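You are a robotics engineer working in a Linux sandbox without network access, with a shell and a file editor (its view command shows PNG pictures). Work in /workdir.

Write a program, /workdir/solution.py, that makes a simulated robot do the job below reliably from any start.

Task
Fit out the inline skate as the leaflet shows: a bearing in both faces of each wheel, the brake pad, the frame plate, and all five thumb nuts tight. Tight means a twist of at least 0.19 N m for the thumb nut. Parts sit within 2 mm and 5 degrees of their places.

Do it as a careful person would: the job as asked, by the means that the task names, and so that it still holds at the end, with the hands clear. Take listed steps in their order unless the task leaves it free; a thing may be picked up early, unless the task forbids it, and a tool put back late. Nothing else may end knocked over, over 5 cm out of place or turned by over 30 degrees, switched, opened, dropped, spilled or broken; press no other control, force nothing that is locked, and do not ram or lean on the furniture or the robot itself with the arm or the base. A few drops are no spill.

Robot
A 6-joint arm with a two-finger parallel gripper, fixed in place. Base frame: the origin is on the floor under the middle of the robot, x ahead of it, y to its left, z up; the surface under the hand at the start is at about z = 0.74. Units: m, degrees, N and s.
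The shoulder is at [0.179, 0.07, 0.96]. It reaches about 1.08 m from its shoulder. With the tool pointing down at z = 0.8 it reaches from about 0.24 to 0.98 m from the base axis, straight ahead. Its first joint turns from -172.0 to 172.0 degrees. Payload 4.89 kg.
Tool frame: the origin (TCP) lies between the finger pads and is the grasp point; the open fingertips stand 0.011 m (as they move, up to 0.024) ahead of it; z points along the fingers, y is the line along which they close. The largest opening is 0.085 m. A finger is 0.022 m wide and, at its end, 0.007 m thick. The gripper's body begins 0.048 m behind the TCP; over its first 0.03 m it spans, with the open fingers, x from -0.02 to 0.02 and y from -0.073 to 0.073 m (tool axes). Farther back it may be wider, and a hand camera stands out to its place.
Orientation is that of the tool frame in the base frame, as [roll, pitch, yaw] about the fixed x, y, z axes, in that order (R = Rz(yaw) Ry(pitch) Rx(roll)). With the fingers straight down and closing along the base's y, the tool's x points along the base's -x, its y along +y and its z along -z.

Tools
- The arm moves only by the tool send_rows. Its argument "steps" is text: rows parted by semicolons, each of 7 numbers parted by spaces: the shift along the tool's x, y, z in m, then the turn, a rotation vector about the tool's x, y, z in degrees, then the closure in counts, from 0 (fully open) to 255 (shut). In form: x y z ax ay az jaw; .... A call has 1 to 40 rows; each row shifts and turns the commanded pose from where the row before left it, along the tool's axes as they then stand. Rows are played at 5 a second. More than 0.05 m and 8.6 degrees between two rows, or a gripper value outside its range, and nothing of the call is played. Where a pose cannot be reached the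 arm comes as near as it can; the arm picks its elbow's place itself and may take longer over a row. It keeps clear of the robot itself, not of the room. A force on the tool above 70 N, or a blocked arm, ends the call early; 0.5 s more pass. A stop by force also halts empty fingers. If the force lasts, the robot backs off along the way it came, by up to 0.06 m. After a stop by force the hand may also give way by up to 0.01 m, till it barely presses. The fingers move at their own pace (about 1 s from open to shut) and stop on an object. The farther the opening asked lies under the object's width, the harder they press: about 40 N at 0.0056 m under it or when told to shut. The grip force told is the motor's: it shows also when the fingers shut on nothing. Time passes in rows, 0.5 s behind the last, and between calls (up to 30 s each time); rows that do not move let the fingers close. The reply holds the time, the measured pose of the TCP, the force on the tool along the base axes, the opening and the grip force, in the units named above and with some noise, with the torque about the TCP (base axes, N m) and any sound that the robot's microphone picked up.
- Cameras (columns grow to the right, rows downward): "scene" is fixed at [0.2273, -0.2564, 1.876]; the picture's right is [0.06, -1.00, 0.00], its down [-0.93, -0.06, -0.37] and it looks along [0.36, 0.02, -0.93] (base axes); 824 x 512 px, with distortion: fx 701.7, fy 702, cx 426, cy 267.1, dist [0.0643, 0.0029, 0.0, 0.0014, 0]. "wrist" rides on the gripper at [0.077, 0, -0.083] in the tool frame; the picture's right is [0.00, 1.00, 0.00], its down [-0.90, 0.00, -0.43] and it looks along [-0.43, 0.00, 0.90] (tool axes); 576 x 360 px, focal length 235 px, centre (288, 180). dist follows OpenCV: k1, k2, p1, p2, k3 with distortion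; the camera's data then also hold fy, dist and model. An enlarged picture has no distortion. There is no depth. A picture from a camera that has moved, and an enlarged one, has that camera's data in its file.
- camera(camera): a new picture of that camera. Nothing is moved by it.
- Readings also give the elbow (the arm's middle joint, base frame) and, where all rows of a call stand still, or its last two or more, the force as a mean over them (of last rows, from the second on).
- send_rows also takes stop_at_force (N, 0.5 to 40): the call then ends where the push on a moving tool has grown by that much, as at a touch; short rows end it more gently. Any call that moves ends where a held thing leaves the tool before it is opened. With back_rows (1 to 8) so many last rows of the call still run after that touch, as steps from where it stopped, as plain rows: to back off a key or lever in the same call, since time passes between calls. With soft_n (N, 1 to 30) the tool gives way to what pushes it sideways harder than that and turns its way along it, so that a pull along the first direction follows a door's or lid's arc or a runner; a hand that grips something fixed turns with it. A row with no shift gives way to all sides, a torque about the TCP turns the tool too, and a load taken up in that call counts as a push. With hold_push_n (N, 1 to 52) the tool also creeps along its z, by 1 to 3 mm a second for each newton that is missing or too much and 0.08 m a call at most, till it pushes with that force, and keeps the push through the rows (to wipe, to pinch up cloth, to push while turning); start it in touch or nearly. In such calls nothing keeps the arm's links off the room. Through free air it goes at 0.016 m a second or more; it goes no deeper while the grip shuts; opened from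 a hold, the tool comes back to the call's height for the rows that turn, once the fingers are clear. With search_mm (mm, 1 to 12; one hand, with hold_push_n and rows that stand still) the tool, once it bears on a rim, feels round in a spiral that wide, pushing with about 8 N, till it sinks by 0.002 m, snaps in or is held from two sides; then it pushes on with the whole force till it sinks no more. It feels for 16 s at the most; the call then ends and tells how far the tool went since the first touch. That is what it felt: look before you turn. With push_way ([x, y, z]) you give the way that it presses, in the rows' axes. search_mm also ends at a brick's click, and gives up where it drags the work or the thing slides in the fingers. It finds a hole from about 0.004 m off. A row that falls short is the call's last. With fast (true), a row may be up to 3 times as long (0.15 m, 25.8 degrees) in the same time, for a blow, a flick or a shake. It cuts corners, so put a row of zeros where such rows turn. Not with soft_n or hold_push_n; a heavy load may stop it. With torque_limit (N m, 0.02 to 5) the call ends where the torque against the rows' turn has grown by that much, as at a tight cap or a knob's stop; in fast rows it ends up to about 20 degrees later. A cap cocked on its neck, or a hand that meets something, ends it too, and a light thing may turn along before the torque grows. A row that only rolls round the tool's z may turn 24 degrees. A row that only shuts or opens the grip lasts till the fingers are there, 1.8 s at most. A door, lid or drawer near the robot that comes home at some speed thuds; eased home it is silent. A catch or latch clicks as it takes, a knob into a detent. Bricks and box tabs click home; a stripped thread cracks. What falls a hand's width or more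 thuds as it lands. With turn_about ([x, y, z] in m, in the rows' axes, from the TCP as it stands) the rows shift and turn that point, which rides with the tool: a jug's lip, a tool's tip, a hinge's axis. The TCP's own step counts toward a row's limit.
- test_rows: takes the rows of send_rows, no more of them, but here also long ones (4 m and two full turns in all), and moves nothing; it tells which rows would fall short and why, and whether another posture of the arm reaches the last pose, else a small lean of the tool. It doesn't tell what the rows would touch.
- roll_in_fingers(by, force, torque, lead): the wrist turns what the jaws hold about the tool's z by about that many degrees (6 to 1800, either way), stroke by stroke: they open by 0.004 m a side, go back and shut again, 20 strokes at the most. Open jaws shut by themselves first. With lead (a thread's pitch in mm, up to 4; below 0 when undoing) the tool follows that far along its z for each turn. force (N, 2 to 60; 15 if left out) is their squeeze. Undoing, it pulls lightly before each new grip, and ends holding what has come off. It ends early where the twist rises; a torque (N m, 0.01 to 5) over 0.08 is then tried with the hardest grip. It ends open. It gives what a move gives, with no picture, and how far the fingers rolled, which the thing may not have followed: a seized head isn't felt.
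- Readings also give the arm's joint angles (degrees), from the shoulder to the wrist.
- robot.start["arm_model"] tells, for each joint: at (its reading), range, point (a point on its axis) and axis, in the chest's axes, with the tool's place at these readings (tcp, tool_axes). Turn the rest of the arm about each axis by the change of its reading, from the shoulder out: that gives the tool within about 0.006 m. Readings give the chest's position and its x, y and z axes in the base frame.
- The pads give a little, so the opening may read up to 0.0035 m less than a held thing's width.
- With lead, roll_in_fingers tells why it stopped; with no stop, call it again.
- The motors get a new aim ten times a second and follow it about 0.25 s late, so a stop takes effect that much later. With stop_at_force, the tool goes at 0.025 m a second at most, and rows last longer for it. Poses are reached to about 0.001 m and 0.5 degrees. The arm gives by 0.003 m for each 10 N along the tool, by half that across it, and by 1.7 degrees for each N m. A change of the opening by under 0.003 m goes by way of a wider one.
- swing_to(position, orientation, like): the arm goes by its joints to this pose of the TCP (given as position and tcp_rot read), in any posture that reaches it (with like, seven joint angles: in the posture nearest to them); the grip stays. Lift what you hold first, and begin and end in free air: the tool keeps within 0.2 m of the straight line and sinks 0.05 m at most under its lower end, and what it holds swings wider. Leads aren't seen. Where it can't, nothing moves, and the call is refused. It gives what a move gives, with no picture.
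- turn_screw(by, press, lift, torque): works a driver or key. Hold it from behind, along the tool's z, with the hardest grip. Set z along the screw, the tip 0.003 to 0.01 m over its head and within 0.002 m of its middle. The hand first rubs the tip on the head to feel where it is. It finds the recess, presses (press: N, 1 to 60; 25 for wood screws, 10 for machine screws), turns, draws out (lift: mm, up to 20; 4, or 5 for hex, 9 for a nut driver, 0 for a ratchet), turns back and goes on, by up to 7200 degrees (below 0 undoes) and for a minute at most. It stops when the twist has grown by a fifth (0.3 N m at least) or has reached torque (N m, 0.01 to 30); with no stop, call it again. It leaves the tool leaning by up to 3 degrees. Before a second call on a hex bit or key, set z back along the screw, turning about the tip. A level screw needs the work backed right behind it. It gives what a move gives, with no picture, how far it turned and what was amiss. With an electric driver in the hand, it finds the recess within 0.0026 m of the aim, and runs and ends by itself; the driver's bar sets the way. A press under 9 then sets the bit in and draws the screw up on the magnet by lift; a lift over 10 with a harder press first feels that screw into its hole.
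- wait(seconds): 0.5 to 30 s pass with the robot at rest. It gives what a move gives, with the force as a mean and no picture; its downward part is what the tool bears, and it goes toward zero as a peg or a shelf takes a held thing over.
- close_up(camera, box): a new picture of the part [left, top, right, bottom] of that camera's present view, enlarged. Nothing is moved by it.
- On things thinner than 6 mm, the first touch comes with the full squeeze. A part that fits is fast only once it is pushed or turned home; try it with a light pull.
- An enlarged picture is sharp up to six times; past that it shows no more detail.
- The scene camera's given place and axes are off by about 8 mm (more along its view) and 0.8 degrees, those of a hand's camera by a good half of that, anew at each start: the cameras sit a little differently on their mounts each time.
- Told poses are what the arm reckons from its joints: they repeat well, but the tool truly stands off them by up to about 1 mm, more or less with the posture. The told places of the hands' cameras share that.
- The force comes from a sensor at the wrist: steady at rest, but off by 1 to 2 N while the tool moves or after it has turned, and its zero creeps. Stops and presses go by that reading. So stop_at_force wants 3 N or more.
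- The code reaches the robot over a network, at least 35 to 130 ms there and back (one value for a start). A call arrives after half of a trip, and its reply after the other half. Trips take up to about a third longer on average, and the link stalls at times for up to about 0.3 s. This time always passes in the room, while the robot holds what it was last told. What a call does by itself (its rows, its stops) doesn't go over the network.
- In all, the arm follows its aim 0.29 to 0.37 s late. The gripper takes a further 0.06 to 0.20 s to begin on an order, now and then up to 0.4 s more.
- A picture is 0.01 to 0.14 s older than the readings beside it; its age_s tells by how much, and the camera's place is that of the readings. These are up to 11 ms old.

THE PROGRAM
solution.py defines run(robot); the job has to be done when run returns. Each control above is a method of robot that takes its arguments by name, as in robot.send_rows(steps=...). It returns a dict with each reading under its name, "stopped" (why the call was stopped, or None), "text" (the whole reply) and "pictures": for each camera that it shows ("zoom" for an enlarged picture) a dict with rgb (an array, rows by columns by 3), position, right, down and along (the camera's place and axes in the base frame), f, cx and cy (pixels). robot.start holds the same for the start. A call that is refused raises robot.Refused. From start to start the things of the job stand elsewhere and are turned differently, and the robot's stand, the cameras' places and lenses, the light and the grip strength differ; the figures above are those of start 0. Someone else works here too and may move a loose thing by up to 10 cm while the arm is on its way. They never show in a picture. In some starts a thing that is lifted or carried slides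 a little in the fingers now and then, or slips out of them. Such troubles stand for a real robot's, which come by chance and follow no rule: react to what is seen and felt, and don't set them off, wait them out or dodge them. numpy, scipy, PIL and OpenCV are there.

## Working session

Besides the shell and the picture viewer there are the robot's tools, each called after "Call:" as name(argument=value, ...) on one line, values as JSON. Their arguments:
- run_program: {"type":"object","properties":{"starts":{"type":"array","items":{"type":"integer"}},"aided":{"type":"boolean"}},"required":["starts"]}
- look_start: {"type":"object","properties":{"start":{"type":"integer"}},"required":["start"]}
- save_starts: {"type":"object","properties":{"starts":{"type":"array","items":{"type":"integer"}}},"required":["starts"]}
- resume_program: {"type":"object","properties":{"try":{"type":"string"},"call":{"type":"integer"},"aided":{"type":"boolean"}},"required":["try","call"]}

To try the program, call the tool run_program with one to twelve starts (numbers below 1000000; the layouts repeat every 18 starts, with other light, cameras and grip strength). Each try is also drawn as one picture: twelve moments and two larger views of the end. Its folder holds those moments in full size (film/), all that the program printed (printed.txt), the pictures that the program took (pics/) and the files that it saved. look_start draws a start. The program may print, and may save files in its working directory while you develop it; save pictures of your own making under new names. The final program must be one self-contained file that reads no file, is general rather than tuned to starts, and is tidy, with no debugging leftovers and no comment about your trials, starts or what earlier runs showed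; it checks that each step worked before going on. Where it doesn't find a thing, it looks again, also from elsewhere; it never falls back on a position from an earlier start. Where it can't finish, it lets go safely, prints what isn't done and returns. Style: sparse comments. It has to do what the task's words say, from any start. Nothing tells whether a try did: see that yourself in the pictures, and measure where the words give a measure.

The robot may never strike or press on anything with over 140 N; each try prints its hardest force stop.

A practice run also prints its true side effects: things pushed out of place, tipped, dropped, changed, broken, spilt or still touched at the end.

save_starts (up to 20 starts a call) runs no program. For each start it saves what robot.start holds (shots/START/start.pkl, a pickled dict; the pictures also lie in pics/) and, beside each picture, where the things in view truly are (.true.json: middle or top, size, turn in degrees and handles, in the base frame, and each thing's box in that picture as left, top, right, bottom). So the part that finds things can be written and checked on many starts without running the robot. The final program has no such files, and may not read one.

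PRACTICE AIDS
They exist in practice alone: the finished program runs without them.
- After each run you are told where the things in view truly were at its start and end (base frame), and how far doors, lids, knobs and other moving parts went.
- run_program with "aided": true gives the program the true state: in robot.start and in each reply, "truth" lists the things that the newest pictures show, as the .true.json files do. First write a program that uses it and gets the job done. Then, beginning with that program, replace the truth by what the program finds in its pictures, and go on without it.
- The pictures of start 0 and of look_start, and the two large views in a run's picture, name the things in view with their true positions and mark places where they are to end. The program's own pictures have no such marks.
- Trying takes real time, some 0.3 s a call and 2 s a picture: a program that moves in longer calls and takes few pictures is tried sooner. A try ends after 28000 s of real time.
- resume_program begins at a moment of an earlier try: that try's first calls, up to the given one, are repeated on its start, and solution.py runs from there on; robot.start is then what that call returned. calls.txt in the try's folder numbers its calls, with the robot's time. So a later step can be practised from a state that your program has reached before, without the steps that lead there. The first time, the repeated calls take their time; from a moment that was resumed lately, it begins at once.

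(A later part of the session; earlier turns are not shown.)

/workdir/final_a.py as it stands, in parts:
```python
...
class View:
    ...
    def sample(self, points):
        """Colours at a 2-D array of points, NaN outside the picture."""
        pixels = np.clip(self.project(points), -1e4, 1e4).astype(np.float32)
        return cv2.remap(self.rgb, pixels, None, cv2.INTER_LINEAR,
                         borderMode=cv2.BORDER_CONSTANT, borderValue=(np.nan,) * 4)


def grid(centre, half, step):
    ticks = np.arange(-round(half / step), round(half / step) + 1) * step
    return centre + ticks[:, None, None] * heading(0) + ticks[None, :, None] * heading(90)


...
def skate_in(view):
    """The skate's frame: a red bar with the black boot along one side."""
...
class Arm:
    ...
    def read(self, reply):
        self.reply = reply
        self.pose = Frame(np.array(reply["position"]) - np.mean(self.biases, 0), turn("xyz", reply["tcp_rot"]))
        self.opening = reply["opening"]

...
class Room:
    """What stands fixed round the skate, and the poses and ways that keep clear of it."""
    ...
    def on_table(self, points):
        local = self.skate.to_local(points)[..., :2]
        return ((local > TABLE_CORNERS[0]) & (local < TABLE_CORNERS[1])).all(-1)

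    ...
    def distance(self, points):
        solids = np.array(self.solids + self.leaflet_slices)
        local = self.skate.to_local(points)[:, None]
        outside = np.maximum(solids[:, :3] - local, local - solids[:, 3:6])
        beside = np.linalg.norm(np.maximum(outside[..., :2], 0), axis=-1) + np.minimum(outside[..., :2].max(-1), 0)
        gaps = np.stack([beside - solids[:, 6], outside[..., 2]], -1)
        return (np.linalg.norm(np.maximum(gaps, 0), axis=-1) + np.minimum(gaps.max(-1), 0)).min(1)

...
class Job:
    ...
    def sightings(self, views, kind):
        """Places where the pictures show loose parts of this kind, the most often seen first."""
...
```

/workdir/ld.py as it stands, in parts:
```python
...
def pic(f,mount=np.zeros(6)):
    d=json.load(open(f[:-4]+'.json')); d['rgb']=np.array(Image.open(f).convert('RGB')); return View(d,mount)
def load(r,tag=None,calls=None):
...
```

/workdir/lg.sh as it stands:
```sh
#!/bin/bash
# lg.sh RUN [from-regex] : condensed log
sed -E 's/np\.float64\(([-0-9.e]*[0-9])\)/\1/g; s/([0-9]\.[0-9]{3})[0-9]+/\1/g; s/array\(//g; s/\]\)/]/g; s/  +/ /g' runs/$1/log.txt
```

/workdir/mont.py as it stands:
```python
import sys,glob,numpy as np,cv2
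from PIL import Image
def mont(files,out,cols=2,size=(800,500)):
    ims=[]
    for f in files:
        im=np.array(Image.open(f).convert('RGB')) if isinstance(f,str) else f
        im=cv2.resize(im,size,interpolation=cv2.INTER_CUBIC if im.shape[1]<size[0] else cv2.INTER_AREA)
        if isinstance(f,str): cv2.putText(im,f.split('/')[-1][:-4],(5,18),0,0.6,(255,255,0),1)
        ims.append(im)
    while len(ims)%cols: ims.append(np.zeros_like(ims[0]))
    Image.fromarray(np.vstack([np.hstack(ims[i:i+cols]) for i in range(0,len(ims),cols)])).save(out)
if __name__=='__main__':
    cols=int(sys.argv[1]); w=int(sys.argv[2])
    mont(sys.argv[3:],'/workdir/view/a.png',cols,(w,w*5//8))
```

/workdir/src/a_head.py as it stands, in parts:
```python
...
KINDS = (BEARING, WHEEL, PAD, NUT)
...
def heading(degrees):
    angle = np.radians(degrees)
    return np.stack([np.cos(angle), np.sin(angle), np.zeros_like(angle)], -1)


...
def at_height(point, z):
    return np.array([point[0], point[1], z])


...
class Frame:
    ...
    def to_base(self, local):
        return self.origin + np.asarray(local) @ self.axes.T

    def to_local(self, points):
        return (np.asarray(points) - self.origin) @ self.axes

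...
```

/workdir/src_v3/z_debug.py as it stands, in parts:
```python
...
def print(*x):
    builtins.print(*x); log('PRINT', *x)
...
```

View /workdir/view/a.png

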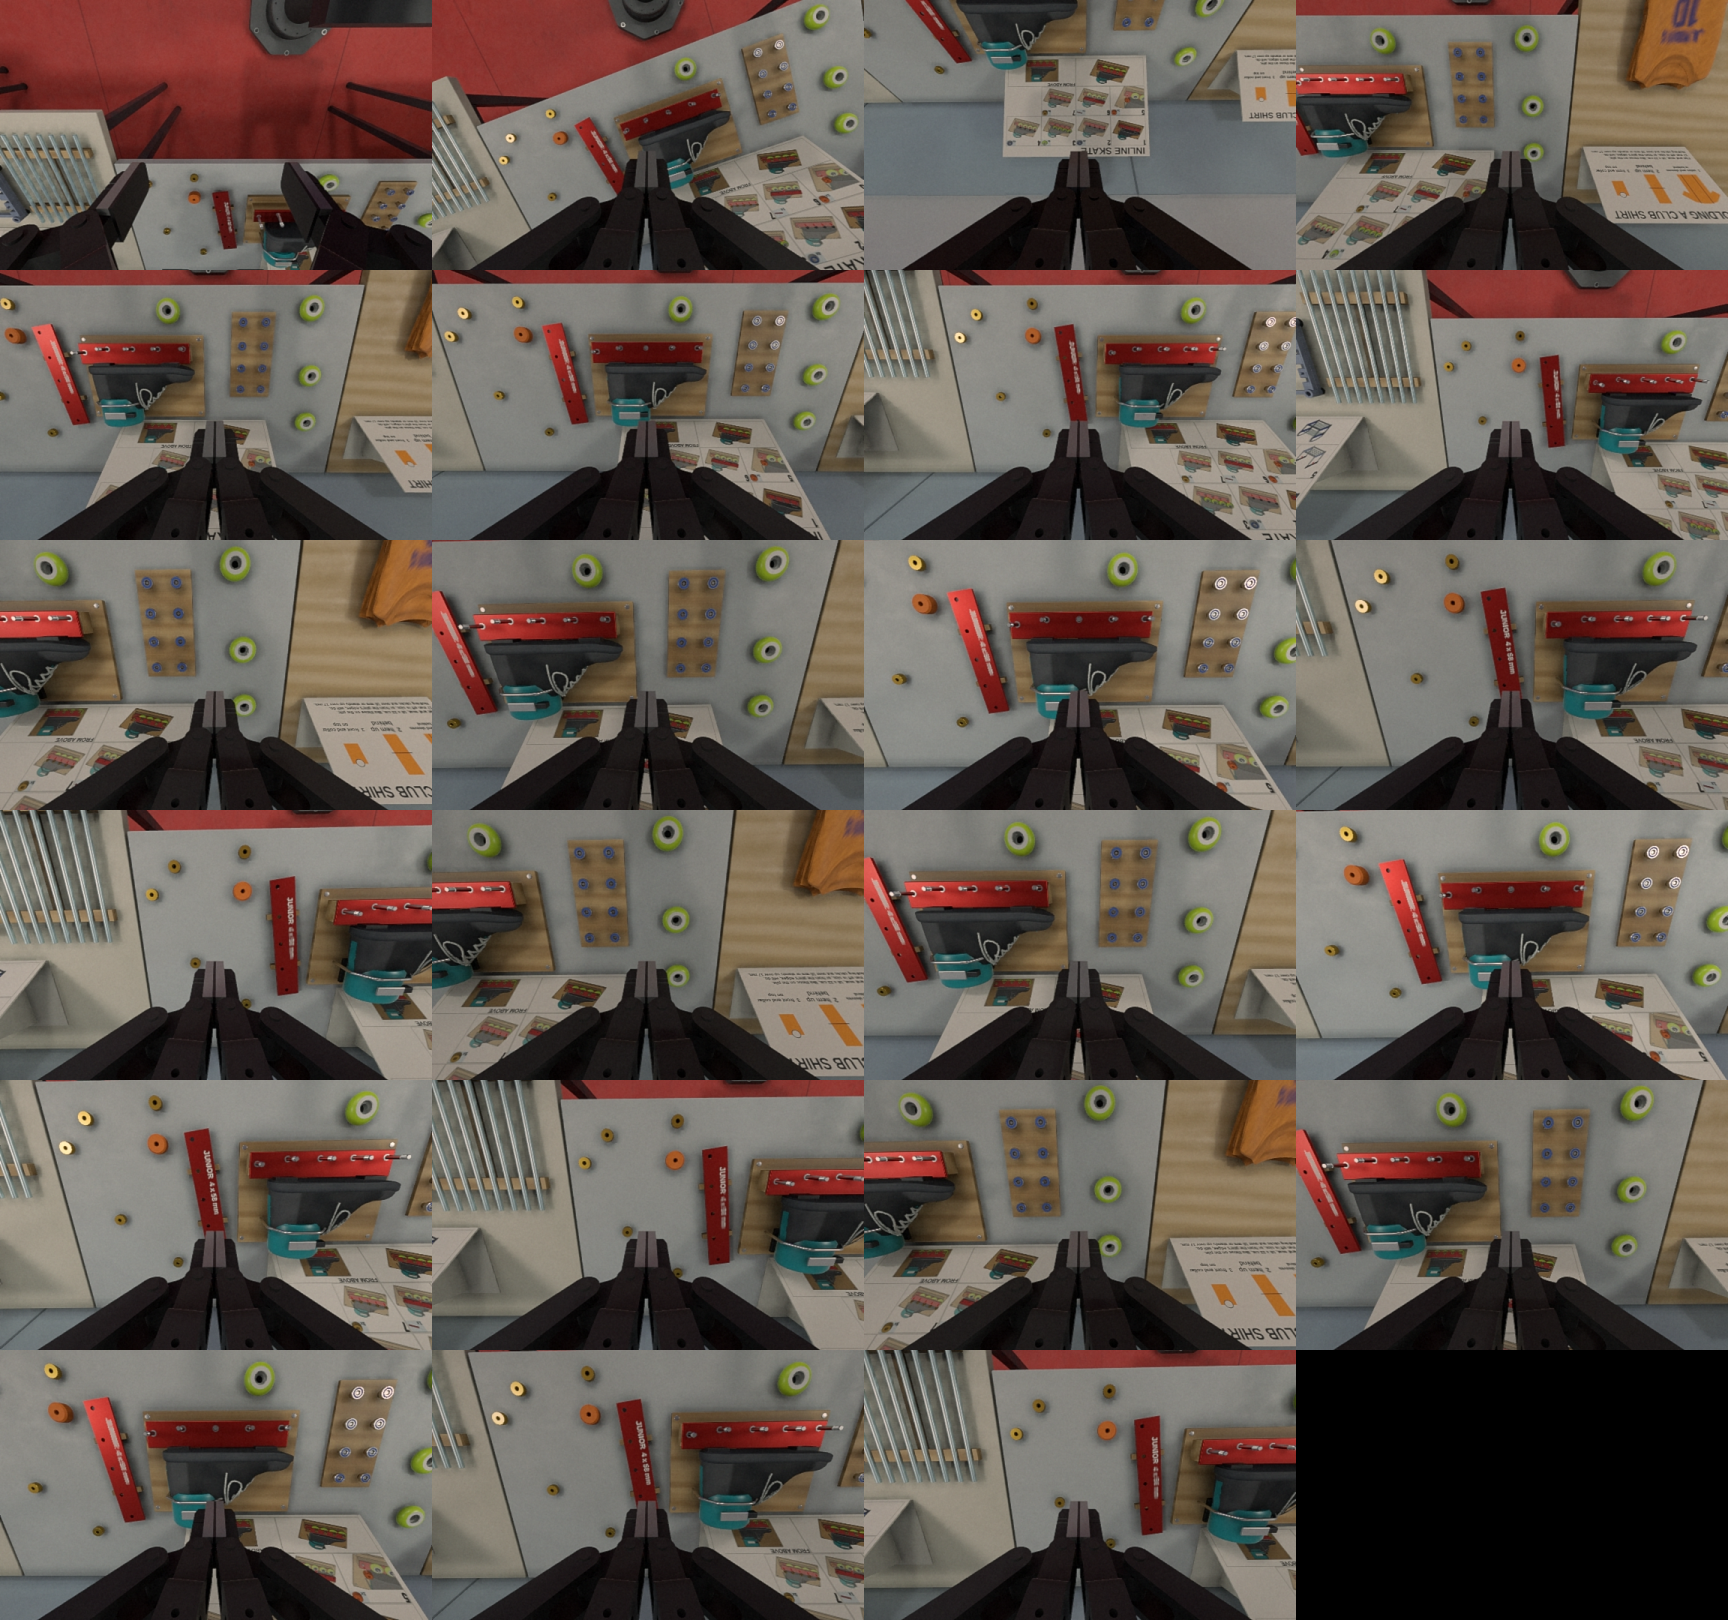

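```bash
cd /workdir && cat > t44.py <<'EOF'
from ld import *
import collections
seen=set()
rows=[]
for r in sorted(glob.glob('runs/0[23]*')):
    s=r.split('start')[1]
    if s in seen: continue
    F=[f for f in sorted(glob.glob(r+'/pics/*.png'),key=lambda f:int(re.search(r'(\d+)_\w+.png',f).group(1))) if 'scene' not in f]
    if len(F)<8 or int(re.search(r'(\d+)_\w+.png',F[1]).group(1))>8: continue
    V=[pic(f) for f in F[1:9]]
    sk=None
    for i,v in enumerate(V):
        sk=skate_in(v)
        if sk: break
    if not sk: print(r,'no skate'); continue
    seen.add(s)
    O=V[i+2:i+7]
    room=Room(sk)
    pts=grid(sk.origin,0.6,0.01); ok=room.on_table(pts)&(room.distance(pts.reshape(-1,3)).reshape(pts.shape[:2])>0.02)
    rgb=np.concatenate([v.sample(pts)[ok] for v in O]); rgb=rgb[np.isfinite(rgb).all(1)]
    t=np.median(rgb,0)
    # blue seals
    B=[]
    for v in O[:2]:
        p=grid(sk.to_base([-0.28,0.05,0.024]),0.16,0.001); c=v.sample(p)[room.on_table(p)&(sk.to_local(p)[...,1]<0.19)]; c=c[np.isfinite(c).all(1)]
        n=c/t; b=n[:,2]/n[:,:2].mean(1)
        B.append(c[np.argsort(-b*(c.mean(1)>25))[:800]])
    B=np.concatenate(B); bm=np.median(B,0)
    hs=lambda c: cv2.cvtColor(np.float32([[c]])/255,cv2.COLOR_RGB2HSV)[0,0]
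    job=Job.__new__(Job); job.room=room
    print(s.rjust(4),'table',t,'r/g %.3f b/g %.3f'%(t[0]/t[1],t[2]/t[1]),'seal',bm,hs(bm),'balanced',hs(bm/t*t[1]),[len(job.sightings(O,k)) for k in KINDS])
EOF
python3 t44.py
```

```text
  20 table [117.64 137.85 139.65] r/g 0.853 b/g 1.013 seal [ 49.02  67.5  101.42] [218.85   0.52   0.4 ] balanced [225.86   0.43   0.39] [8, 3, 1, 5]
  21 table [132.69 148.91 155.  ] r/g 0.891 b/g 1.041 seal [ 63.37  79.8  122.88] [223.44   0.48   0.48] balanced [228.9    0.4    0.46] [7, 3, 1, 4]
  22 table [117.84 134.72 138.52] r/g 0.875 b/g 1.028 seal [ 52.8   72.74 112.67] [220.02   0.53   0.44] balanced [224.91   0.45   0.43] [8, 4, 1, 5]
  53 table [ 96.61 115.84 121.5 ] r/g 0.834 b/g 1.049 seal [43.56 58.59 93.45] [221.92   0.53   0.37] balanced [229.65   0.41   0.35] [8, 3, 1, 5]
  23 table [139.5  158.58 166.27] r/g 0.880 b/g 1.049 seal [ 62.18  80.49 125.81] [222.74   0.51   0.49] balanced [228.07   0.41   0.47] [8, 4, 1, 4]
  24 table [131.09 154.   157.53] r/g 0.851 b/g 1.023 seal [ 61.39  85.02 126.98] [218.39   0.52   0.5 ] balanced [225.12   0.42   0.49] [8, 3, 1, 5]
  26 table [114.7  139.71 145.97] r/g 0.821 b/g 1.045 seal [ 50.38  76.18 117.58] [216.97   0.57   0.46] balanced [222.64   0.45   0.44] [8, 4, 1, 5]
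  27 table [106.25 125.91 130.25] r/g 0.844 b/g 1.034 seal [52.59 66.08 99.84] [222.86   0.47   0.39] balanced [233.4    0.35   0.38] [8, 4, 1, 3]
  28 table [134.41 142.69 141.28] r/g 0.942 b/g 0.990 seal [ 61.81  73.98 108.62] [224.4    0.43   0.43] balanced [228.62   0.4    0.43] [3, 4, 1, 5]
  29 table [108.   124.83 128.95] r/g 0.865 b/g 1.033 seal [50.09 64.3  99.71] [222.81   0.5    0.39] balanced [230.05   0.4    0.38] [8, 4, 1, 5]
  30 table [120.14 137.71 135.66] r/g 0.872 b/g 0.985 seal [47.36 64.47 94.58] [218.26   0.5    0.37] balanced [225.36   0.43   0.38] [8, 3, 1, 5]
  31 table [104.37 121.46 126.5 ] r/g 0.859 b/g 1.042 seal [ 52.17  67.69 104.34] [222.16   0.5    0.41] balanced [229.4    0.39   0.39] [8, 4, 1, 5]
  33 table [118.44 136.56 141.  ] r/g 0.867 b/g 1.032 seal [ 53.75  66.52 100.71] [223.68   0.47   0.39] balanced [232.33   0.36   0.38] [7, 3, 1, 2]
  34 table [125.55 146.82 147.69] r/g 0.855 b/g 1.006 seal [ 55.18  78.59 116.61] [217.13   0.53   0.46] balanced [223.58   0.44   0.45] [8, 4, 1, 5]
  40 table [117.18 138.44 142.86] r/g 0.846 b/g 1.032 seal [ 56.2   76.41 118.8 ] [220.63   0.53   0.47] balanced [227.66   0.42   0.45] [8, 4, 1, 3]
  41 table [120.65 135.76 136.  ] r/g 0.889 b/g 1.002 seal [ 60.11  72.21 105.04] [223.85   0.43   0.41] balanced [232.64   0.35   0.41] [3, 4, 1, 4]
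  42 table [105.69 124.88 130.28] r/g 0.846 b/g 1.043 seal [46.75 62.   96.97] [221.78   0.52   0.38] balanced [229.25   0.41   0.36] [8, 3, 1, 3]
  49 table [118.06 137.   143.19] r/g 0.862 b/g 1.045 seal [ 53.    74.65 116.31] [219.48   0.54   0.46] balanced [224.15   0.45   0.44] [8, 4, 1, 5]
 100 table [106.13 123.   122.81] r/g 0.863 b/g 0.998 seal [40.44 56.08 83.61] [218.26   0.52   0.33] balanced [225.01   0.44   0.33] [8, 4, 1, 5]
 101 table [93.7  99.43 96.62] r/g 0.942 b/g 0.972 seal [40.5  50.62 74.57] [222.17   0.46   0.29] balanced [226.41   0.44   0.3 ] [5, 4, 1, 5]
 102 table [105.44 122.   125.69] r/g 0.864 b/g 1.030 seal [46.81 60.76 94.5 ] [222.45   0.5    0.37] balanced [229.46   0.41   0.36] [8, 3, 1, 4]
 103 table [127.51 145.58 149.11] r/g 0.876 b/g 1.024 seal [ 63.47  80.71 122.19] [222.39   0.48   0.48] balanced [229.44   0.39   0.47] [7, 4, 1, 4]
 104 table [126.5  125.96 120.57] r/g 1.004 b/g 0.957 seal [58.63 65.07 93.7 ] [228.98   0.37   0.37] balanced [229.84   0.4    0.38] [0, 4, 1, 5]
 105 table [116.79 134.88 141.03] r/g 0.866 b/g 1.046 seal [ 46.33  64.19 101.  ] [220.4    0.54   0.4 ] balanced [225.13   0.45   0.38] [8, 3, 1, 5]
 106 table [103.44 118.94 122.07] r/g 0.870 b/g 1.026 seal [49.69 64.28 99.4 ] [222.39   0.5    0.39] balanced [229.2    0.41   0.38] [8, 3, 1, 5]
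 107 table [133.22 147.45 151.98] r/g 0.903 b/g 1.031 seal [ 62.2   75.15 114.73] [225.21   0.46   0.45] balanced [231.1    0.38   0.44] [7, 3, 1, 5]/workdir/t44.py:26: RuntimeWarning: invalid value encountered in divide
  n=c/t; b=n[:,2]/n[:,:2].mean(1)
/workdir/t44.py:26: RuntimeWarning: divide by zero encountered in divide
  n=c/t; b=n[:,2]/n[:,:2].mean(1)
/workdir/t44.py:27: RuntimeWarning: invalid value encountered in multiply
  B.append(c[np.argsort(-b*(c.mean(1)>25))[:800]])
```

Call:
save_starts(starts=[200,201,202,203,204,205,206,207,208,209,210,211,212,213,214,215,216,217,218,219])

```text
shots/200: start.pkl, pics/000_scene.true.json, pics/000_wrist.true.json
shots/201: start.pkl, pics/000_scene.true.json, pics/000_wrist.true.json
shots/202: start.pkl, pics/000_scene.true.json, pics/000_wrist.true.json
shots/203: start.pkl, pics/000_scene.true.json, pics/000_wrist.true.json
shots/204: start.pkl, pics/000_scene.true.json, pics/000_wrist.true.json
shots/205: start.pkl, pics/000_scene.true.json, pics/000_wrist.true.json
shots/206: start.pkl, pics/000_scene.true.json, pics/000_wrist.true.json
shots/207: start.pkl, pics/000_scene.true.json, pics/000_wrist.true.json
shots/208: start.pkl, pics/000_scene.true.json, pics/000_wrist.true.json
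shots/209: start.pkl, pics/000_scene.true.json, pics/000_wrist.true.json
shots/210: start.pkl, pics/000_scene.true.json, pics/000_wrist.true.json
shots/211: start.pkl, pics/000_scene.true.json, pics/000_wrist.true.json
shots/212: start.pkl, pics/000_scene.true.json, pics/000_wrist.true.json
shots/213: start.pkl, pics/000_scene.true.json, pics/000_wrist.true.json
shots/214: start.pkl, pics/000_scene.true.json, pics/000_wrist.true.json
shots/215: start.pkl, pics/000_scene.true.json, pics/000_wrist.true.json
shots/216: start.pkl, pics/000_scene.true.json, pics/000_wrist.true.json
shots/217: start.pkl, pics/000_scene.true.json, pics/000_wrist.true.json
shots/218: start.pkl, pics/000_scene.true.json, pics/000_wrist.true.json
shots/219: start.pkl, pics/000_scene.true.json, pics/000_wrist.true.json
```

Call:
save_starts(starts=[220,221,222,223,224,225,226,227,228,229,230,231,232,233,234,235,236,237,238,239])

```text
shots/220: start.pkl, pics/000_scene.true.json, pics/000_wrist.true.json
shots/221: start.pkl, pics/000_scene.true.json, pics/000_wrist.true.json
shots/222: start.pkl, pics/000_scene.true.json, pics/000_wrist.true.json
shots/223: start.pkl, pics/000_scene.true.json, pics/000_wrist.true.json
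shots/224: start.pkl, pics/000_scene.true.json, pics/000_wrist.true.json
shots/225: start.pkl, pics/000_scene.true.json, pics/000_wrist.true.json
shots/226: start.pkl, pics/000_scene.true.json, pics/000_wrist.true.json
shots/227: start.pkl, pics/000_scene.true.json, pics/000_wrist.true.json
shots/228: start.pkl, pics/000_scene.true.json, pics/000_wrist.true.json
shots/229: start.pkl, pics/000_scene.true.json, pics/000_wrist.true.json
shots/230: start.pkl, pics/000_scene.true.json, pics/000_wrist.true.json
shots/231: start.pkl, pics/000_scene.true.json, pics/000_wrist.true.json
shots/232: start.pkl, pics/000_scene.true.json, pics/000_wrist.true.json
shots/233: start.pkl, pics/000_scene.true.json, pics/000_wrist.true.json
shots/234: start.pkl, pics/000_scene.true.json, pics/000_wrist.true.json
shots/235: start.pkl, pics/000_scene.true.json, pics/000_wrist.true.json
shots/236: start.pkl, pics/000_scene.true.json, pics/000_wrist.true.json
shots/237: start.pkl, pics/000_scene.true.json, pics/000_wrist.true.json
shots/238: start.pkl, pics/000_scene.true.json, pics/000_wrist.true.json
shots/239: start.pkl, pics/000_scene.true.json, pics/000_wrist.true.json
```

Call:
save_starts(starts=[240,241,242,243,244,245,246,247,248,249,250,251,252,253,254,255,256,257,258,259])

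```text
shots/240: start.pkl, pics/000_scene.true.json, pics/000_wrist.true.json
shots/241: start.pkl, pics/000_scene.true.json, pics/000_wrist.true.json
shots/242: start.pkl, pics/000_scene.true.json, pics/000_wrist.true.json
shots/243: start.pkl, pics/000_scene.true.json, pics/000_wrist.true.json
shots/244: start.pkl, pics/000_scene.true.json, pics/000_wrist.true.json
shots/245: start.pkl, pics/000_scene.true.json, pics/000_wrist.true.json
shots/246: start.pkl, pics/000_scene.true.json, pics/000_wrist.true.json
shots/247: start.pkl, pics/000_scene.true.json, pics/000_wrist.true.json
shots/248: start.pkl, pics/000_scene.true.json, pics/000_wrist.true.json
shots/249: start.pkl, pics/000_scene.true.json, pics/000_wrist.true.json
shots/250: start.pkl, pics/000_scene.true.json, pics/000_wrist.true.json
shots/251: start.pkl, pics/000_scene.true.json, pics/000_wrist.true.json
shots/252: start.pkl, pics/000_scene.true.json, pics/000_wrist.true.json
shots/253: start.pkl, pics/000_scene.true.json, pics/000_wrist.true.json
shots/254: start.pkl, pics/000_scene.true.json, pics/000_wrist.true.json
shots/255: start.pkl, pics/000_scene.true.json, pics/000_wrist.true.json
shots/256: start.pkl, pics/000_scene.true.json, pics/000_wrist.true.json
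shots/257: start.pkl, pics/000_scene.true.json, pics/000_wrist.true.json
shots/258: start.pkl, pics/000_scene.true.json, pics/000_wrist.true.json
shots/259: start.pkl, pics/000_scene.true.json, pics/000_wrist.true.json
```

Call:
save_starts(starts=[260,261,262,263,264,265,266,267,268,269,270,271,272,273,274,275,276,277,278,279])

```text
shots/260: start.pkl, pics/000_scene.true.json, pics/000_wrist.true.json
shots/261: start.pkl, pics/000_scene.true.json, pics/000_wrist.true.json
shots/262: start.pkl, pics/000_scene.true.json, pics/000_wrist.true.json
shots/263: start.pkl, pics/000_scene.true.json, pics/000_wrist.true.json
shots/264: start.pkl, pics/000_scene.true.json, pics/000_wrist.true.json
shots/265: start.pkl, pics/000_scene.true.json, pics/000_wrist.true.json
shots/266: start.pkl, pics/000_scene.true.json, pics/000_wrist.true.json
shots/267: start.pkl, pics/000_scene.true.json, pics/000_wrist.true.json
shots/268: start.pkl, pics/000_scene.true.json, pics/000_wrist.true.json
shots/269: start.pkl, pics/000_scene.true.json, pics/000_wrist.true.json
shots/270: start.pkl, pics/000_scene.true.json, pics/000_wrist.true.json
shots/271: start.pkl, pics/000_scene.true.json, pics/000_wrist.true.json
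shots/272: start.pkl, pics/000_scene.true.json, pics/000_wrist.true.json
shots/273: start.pkl, pics/000_scene.true.json, pics/000_wrist.true.json
shots/274: start.pkl, pics/000_scene.true.json, pics/000_wrist.true.json
shots/275: start.pkl, pics/000_scene.true.json, pics/000_wrist.true.json
shots/276: start.pkl, pics/000_scene.true.json, pics/000_wrist.true.json
shots/277: start.pkl, pics/000_scene.true.json, pics/000_wrist.true.json
shots/278: start.pkl, pics/000_scene.true.json, pics/000_wrist.true.json
shots/279: start.pkl, pics/000_scene.true.json, pics/000_wrist.true.json
```

Call:
save_starts(starts=[280,281,282,283,284,285,286,287,288,289,290,291,292,293,294,295,296,297,298,299])

```text
shots/280: start.pkl, pics/000_scene.true.json, pics/000_wrist.true.json
shots/281: start.pkl, pics/000_scene.true.json, pics/000_wrist.true.json
shots/282: start.pkl, pics/000_scene.true.json, pics/000_wrist.true.json
shots/283: start.pkl, pics/000_scene.true.json, pics/000_wrist.true.json
shots/284: start.pkl, pics/000_scene.true.json, pics/000_wrist.true.json
shots/285: start.pkl, pics/000_scene.true.json, pics/000_wrist.true.json
shots/286: start.pkl, pics/000_scene.true.json, pics/000_wrist.true.json
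shots/287: start.pkl, pics/000_scene.true.json, pics/000_wrist.true.json
shots/288: start.pkl, pics/000_scene.true.json, pics/000_wrist.true.json
shots/289: start.pkl, pics/000_scene.true.json, pics/000_wrist.true.json
shots/290: start.pkl, pics/000_scene.true.json, pics/000_wrist.true.json
shots/291: start.pkl, pics/000_scene.true.json, pics/000_wrist.true.json
shots/292: start.pkl, pics/000_scene.true.json, pics/000_wrist.true.json
shots/293: start.pkl, pics/000_scene.true.json, pics/000_wrist.true.json
shots/294: start.pkl, pics/000_scene.true.json, pics/000_wrist.true.json
shots/295: start.pkl, pics/000_scene.true.json, pics/000_wrist.true.json
shots/296: start.pkl, pics/000_scene.true.json, pics/000_wrist.true.json
shots/297: start.pkl, pics/000_scene.true.json, pics/000_wrist.true.json
shots/298: start.pkl, pics/000_scene.true.json, pics/000_wrist.true.json
shots/299: start.pkl, pics/000_scene.true.json, pics/000_wrist.true.json
```

Call:
save_starts(starts=[300,301,302,303,304,305,306,307,308,309,310,311,312,313,314,315,316,317,318,319])

```text
shots/300: start.pkl, pics/000_scene.true.json, pics/000_wrist.true.json
shots/301: start.pkl, pics/000_scene.true.json, pics/000_wrist.true.json
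shots/302: start.pkl, pics/000_scene.true.json, pics/000_wrist.true.json
shots/303: start.pkl, pics/000_scene.true.json, pics/000_wrist.true.json
shots/304: start.pkl, pics/000_scene.true.json, pics/000_wrist.true.json
shots/305: start.pkl, pics/000_scene.true.json, pics/000_wrist.true.json
shots/306: start.pkl, pics/000_scene.true.json, pics/000_wrist.true.json
shots/307: start.pkl, pics/000_scene.true.json, pics/000_wrist.true.json
shots/308: start.pkl, pics/000_scene.true.json, pics/000_wrist.true.json
shots/309: start.pkl, pics/000_scene.true.json, pics/000_wrist.true.json
shots/310: start.pkl, pics/000_scene.true.json, pics/000_wrist.true.json
shots/311: start.pkl, pics/000_scene.true.json, pics/000_wrist.true.json
shots/312: start.pkl, pics/000_scene.true.json, pics/000_wrist.true.json
shots/313: start.pkl, pics/000_scene.true.json, pics/000_wrist.true.json
shots/314: start.pkl, pics/000_scene.true.json, pics/000_wrist.true.json
shots/315: start.pkl, pics/000_scene.true.json, pics/000_wrist.true.json
shots/316: start.pkl, pics/000_scene.true.json, pics/000_wrist.true.json
shots/317: start.pkl, pics/000_scene.true.json, pics/000_wrist.true.json
shots/318: start.pkl, pics/000_scene.true.json, pics/000_wrist.true.json
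shots/319: start.pkl, pics/000_scene.true.json, pics/000_wrist.true.json
```

```bash
cd /workdir && python3 - <<'EOF'
from ld import *
ims=[np.array(Image.open(f'shots/{s}/pics/000_wrist.png').convert('RGB')) for s in range(200,224)]
mont(ims,'view/a.png',6,(288,180))
print(open('shots/200/pics/000_wrist.true.json').read()[:600])
EOF
```

```text
{"time_s": 0.0, "things": [{"name": "ball bearing", "centre": [0.566, 0.181, 0.76], "size": [0.022, 0.021, 0.007], "yaw": -79.0, "tilt": 0, "foot_top_z": [0.757, 0.764], "box": [407, 118, 423, 133]}, {"name": "ball bearing", "centre": [0.577, 0.126, 0.76], "size": [0.022, 0.021, 0.007], "yaw": -79.0, "tilt": 0, "foot_top_z": [0.757, 0.764], "box": [372, 125, 387, 139]}, {"name": "ball bearing", "centre": [0.621, 0.191, 0.76], "size": [0.022, 0.021, 0.007], "yaw": -79.0, "tilt": 0, "foot_top_z": [0.757, 0.764], "box": [406, 151, 421, 164]}, {"name": "ball bearing", "centre": [0.632, 0.136, 0.76
```

View /workdir/view/a.png

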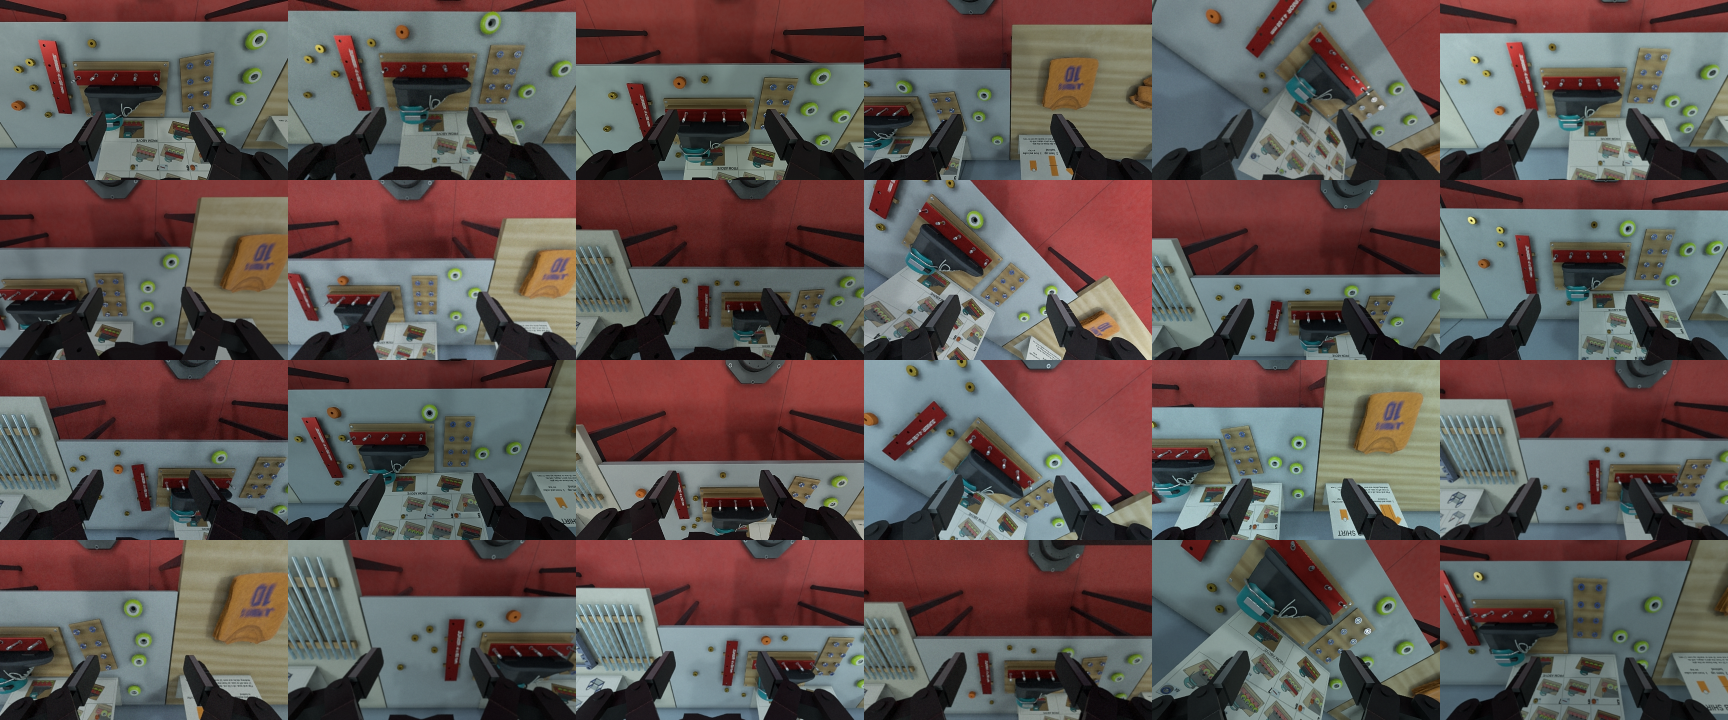

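```bash
cd /workdir && cat > t45.py <<'EOF'
from ld import *
rows=[]
for s in range(200,320):
    v=pic(f'shots/{s}/pics/000_wrist.png')
    T=json.load(open(f'shots/{s}/pics/000_scene.true.json'))['things']+json.load(open(f'shots/{s}/pics/000_wrist.true.json'))['things']
    P=np.array([t['centre'] for t in T if t['name'] in('thumb nut','skate wheel','brake pad')])
    pts=np.concatenate([at_height(p,0.74)+r*heading(np.arange(0,360,15.0)) for p in P for r in (0.045,0.055)])
    c=v.sample(pts[None])[0]; c=c[np.isfinite(c).all(1)]; c=c[(c.mean(1)>50)&(c[:,0]<1.2*c[:,2])]
    if len(c)<10: print(s,'few'); continue
    t=np.median(c,0)
    g=v.rgb.mean(-1); hp=g-ndimage.gaussian_filter(g,1.5)
    noise=1.48*np.median(abs(hp))
    gm=lambda sg: ndimage.gaussian_gradient_magnitude(g,sg)
    sharp=np.percentile(gm(0.7),99.5)/np.percentile(gm(2.0),99.5)
    rows.append((s,s%18,t[1],t[0]/t[1],t[2]/t[1],t[0]/t[2],noise,noise/t[1]*135,sharp,v.f))
R=np.array(rows); np.save('cams.npy',R)
for j,n in list(enumerate('s layout green r/g b/g r/b noise relnoise sharp f'.split()))[2:]:
    o=np.argsort(R[:,j]); print(n,np.percentile(R[:,j],[0,5,50,95,100]),'low',R[o[:4],0].astype(int),'high',R[o[::-1][:4],0].astype(int))
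EOF
python3 t45.py
```

```text
green [102.93 111.02 131.6  158.77 201.58] low [223 227 208 247] high [264 312 314 245]
r/g [0.77 0.81 0.86 0.91 0.97] low [256 246 216 281] high [231 291 297 312]
b/g [0.94 0.98 1.02 1.06 1.07] low [304 202 267 248] high [256 234 241 259]
r/b [0.72 0.77 0.84 0.92 0.99] low [256 246 259 314] high [231 291 297 316]
noise [0.87 1.01 1.59 2.73 3.11] low [293 269 240 281] high [270 278 283 319]
relnoise [0.82 0.96 1.71 2.9  3.38] low [245 269 240 318] high [247 265 309 234]
sharp [1.61 1.82 2.26 2.72 2.8 ] low [304 238 284 249] high [239 288 270 235]
f [234.7 234.7 234.7 234.7 234.7] low [200 201 202 203] high [319 318 317 316]
```

```bash
cd /workdir && python3 - <<'EOF'
import re
for s in (100,101,103,106,107):
    L=[l.split() for l in open(f'runs/033_start{s}/calls.txt')]
    print(s,' '.join(f'{l[0]}' for l in L if l[3].startswith('roll')), '| last', L[-1][0])
EOF
```

```text
100 416 417 418 477 478 479 535 536 537 596 597 598 675 676 677 733 922 1127 1221 1428 | last 1614
101 445 446 447 493 494 495 544 545 546 595 596 597 642 643 644 731 | last 981
103 415 416 417 464 465 466 513 514 515 564 565 566 669 670 671 776 929 | last 1171
106 419 420 421 511 512 513 558 559 560 619 620 621 678 679 680 784 | last 997
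107 489 490 491 538 539 540 583 584 585 631 632 633 729 730 731 813 | last 1046
```

```bash
cd /workdir && python3 - <<'EOF'
import re
for s in (100,101,103,106,107):
    L=[l.split() for l in open(f'runs/033_start{s}/calls.txt')]
    print(s,' '.join(f'{l[0]}({float(l[1])-float(L[i-1][1]):.0f}s)' for i,l in enumerate(L) if l[3].startswith('roll')), '| last', L[-1][0])
EOF
for s in 27 28 29; do ./lg.sh 031_start$s | grep -E "roll/|=====.*(nut)" | cut -c1-190 | tail -9; done; ls runs/033_start100/film
```

```text
100 416(67s) 417(64s) 418(36s) 477(67s) 478(64s) 479(35s) 535(67s) 536(64s) 537(26s) 596(66s) 597(64s) 598(26s) 675(67s) 676(64s) 677(36s) 733(14s) 922(17s) 1127(28s) 1221(14s) 1428(13s) | last 1614
101 445(67s) 446(63s) 447(34s) 493(67s) 494(63s) 495(36s) 544(66s) 545(64s) 546(34s) 595(66s) 596(64s) 597(35s) 642(66s) 643(64s) 644(37s) 731(15s) | last 981
103 415(67s) 416(64s) 417(36s) 464(69s) 465(65s) 466(35s) 513(68s) 514(66s) 515(26s) 564(67s) 565(65s) 566(26s) 669(68s) 670(64s) 671(36s) 776(16s) 929(15s) | last 1171
106 419(66s) 420(63s) 421(26s) 511(67s) 512(65s) 513(26s) 558(66s) 559(65s) 560(26s) 619(68s) 620(65s) 621(26s) 678(66s) 679(65s) 680(36s) 784(28s) | last 997
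107 489(65s) 490(64s) 491(36s) 538(65s) 539(64s) 540(35s) 583(66s) 584(63s) 585(35s) 631(66s) 632(63s) 633(35s) 729(66s) 730(64s) 731(37s) 813(16s) | last 1046
 659 1857.0 w1910 roll/tighten/screw_down/fit 0 roll [ 657.7 -230.2 847.4] yaw -179 lag 0.0 F [-3.6, 1.9, 0.2] op 0.037 0.0 ['fingers rolled: 1080.0', 'strokes: 7']
 660 1920.6 w1992 roll/tighten/screw_down/fit 0 roll [ 658. -230.5 845.1] yaw -179 lag 0.0 F [-3.9, 1.5, -0.3] op 0.037 0.0 ['fingers rolled: 900.0', 'strokes: 6']
 661 1956.0 w2047 roll/tighten/screw_down/fit 0 roll [ 658. -230.6 844.3] yaw -5 lag 0.0 F [0.3, 0.1, 0.1] op 0.037 0.0 ['fingers rolled: 236.0', 'strokes: 4', 'stopped: the twist at the wri
===== try thumb nut 1 680 1980.1
 740 2070.1 w2252 roll/tighten/try_nut 0 roll [650. 13.1 843.3] yaw 4 lag 0.0 F [-0.2, 0.2, 0.4] op 0.038 0.1 ['fingers rolled: 38.0', 'strokes: 2', 'stopped: the twist at the wrist rose to 
===== try thumb nut 2 753 2088.9
===== try thumb nut 3 772 2116.2
===== try thumb nut 4 792 2146.2
===== try thumb nut 5 817 2180.2
 672 1862.2 w1889 roll/tighten/screw_down/fit 0 roll [ 707.7 -229.9 847.1] yaw -179 lag 0.0 F [0.6, -0.1, -1.1] op 0.038 0.0 ['fingers rolled: 1080.0', 'strokes: 7']
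 673 1927.2 w1969 roll/tighten/screw_down/fit 0 roll [ 708.3 -229.6 844.2] yaw -179 lag 0.0 F [0.2, -0.2, -0.5] op 0.037 0.0 ['fingers rolled: 900.0', 'strokes: 6']
 674 1963.9 w2028 roll/tighten/screw_down/fit 0 roll [ 708.1 -229.7 843. ] yaw -12 lag 0.0 F [0.2, 0.0, -1.0] op 0.037 0.0 ['fingers rolled: 230.0', 'strokes: 4', 'stopped: the twist at the 
===== try thumb nut 1 696 1991.5
===== try thumb nut 2 722 2030.3
 779 2115.4 w2261 roll/tighten/try_nut 0 roll [699.7 -48.9 842.6] yaw -89 lag 0.0 F [0.2, 0.3, -0.7] op 0.038 0.1 ['fingers rolled: 77.0', 'strokes: 3', 'stopped: the twist at the wrist rose
===== try thumb nut 3 798 2141.1
===== try thumb nut 4 822 2175.0
===== try thumb nut 5 844 2205.4
 624 1882.0 w1969 roll/tighten/screw_down/fit 0 roll [ 515.2 -416. 844.3] yaw -60 lag 0.0 F [0.4, 0.3, 0.3] op 0.038 0.0 ['fingers rolled: 257.0', 'strokes: 4', 'stopped: the twist at the wr
===== try thumb nut 1 643 1905.9
===== try thumb nut 2 664 1940.4
 723 2037.4 w2192 roll/tighten/try_nut 0 roll [ 636.8 -282.3 843.6] yaw -8 lag 0.0 F [-2.3, -0.9, 0.7] op 0.038 0.1 ['fingers rolled: 141.0', 'strokes: 4', 'stopped: the twist at the wrist r
===== try thumb nut 3 748 2066.7
===== try thumb nut 4 773 2099.2
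===== try thumb nut 5 797 2132.3
 841 2201.5 w2379 roll/tighten/try_nut 0 roll [ 514.9 -416.1 842.2] yaw -68 lag 0.0 F [2.1, 0.5, 0.0] op 0.038 0.0 ['fingers rolled: 20.0', 'strokes: 2', 'stopped: the twist at the wrist ros
 917 2305.9 w2563 roll/tighten/try_nut 0 roll [ 514.7 -416.1 842.8] yaw -45 lag 0.0 F [-0.3, 0.1, 0.2] op 0.038 0.0 ['fingers rolled: 0.0', 'strokes: 2', 'stopped: the twist at the wrist ros
00_0s.png
01_51s.png
02_138s.png
03_218s.png
04_348s.png
05_670s.png
06_898s.png
07_1326s.png
08_1716s.png
09_2145s.png
10_2941s.png
11_3216s.png
```

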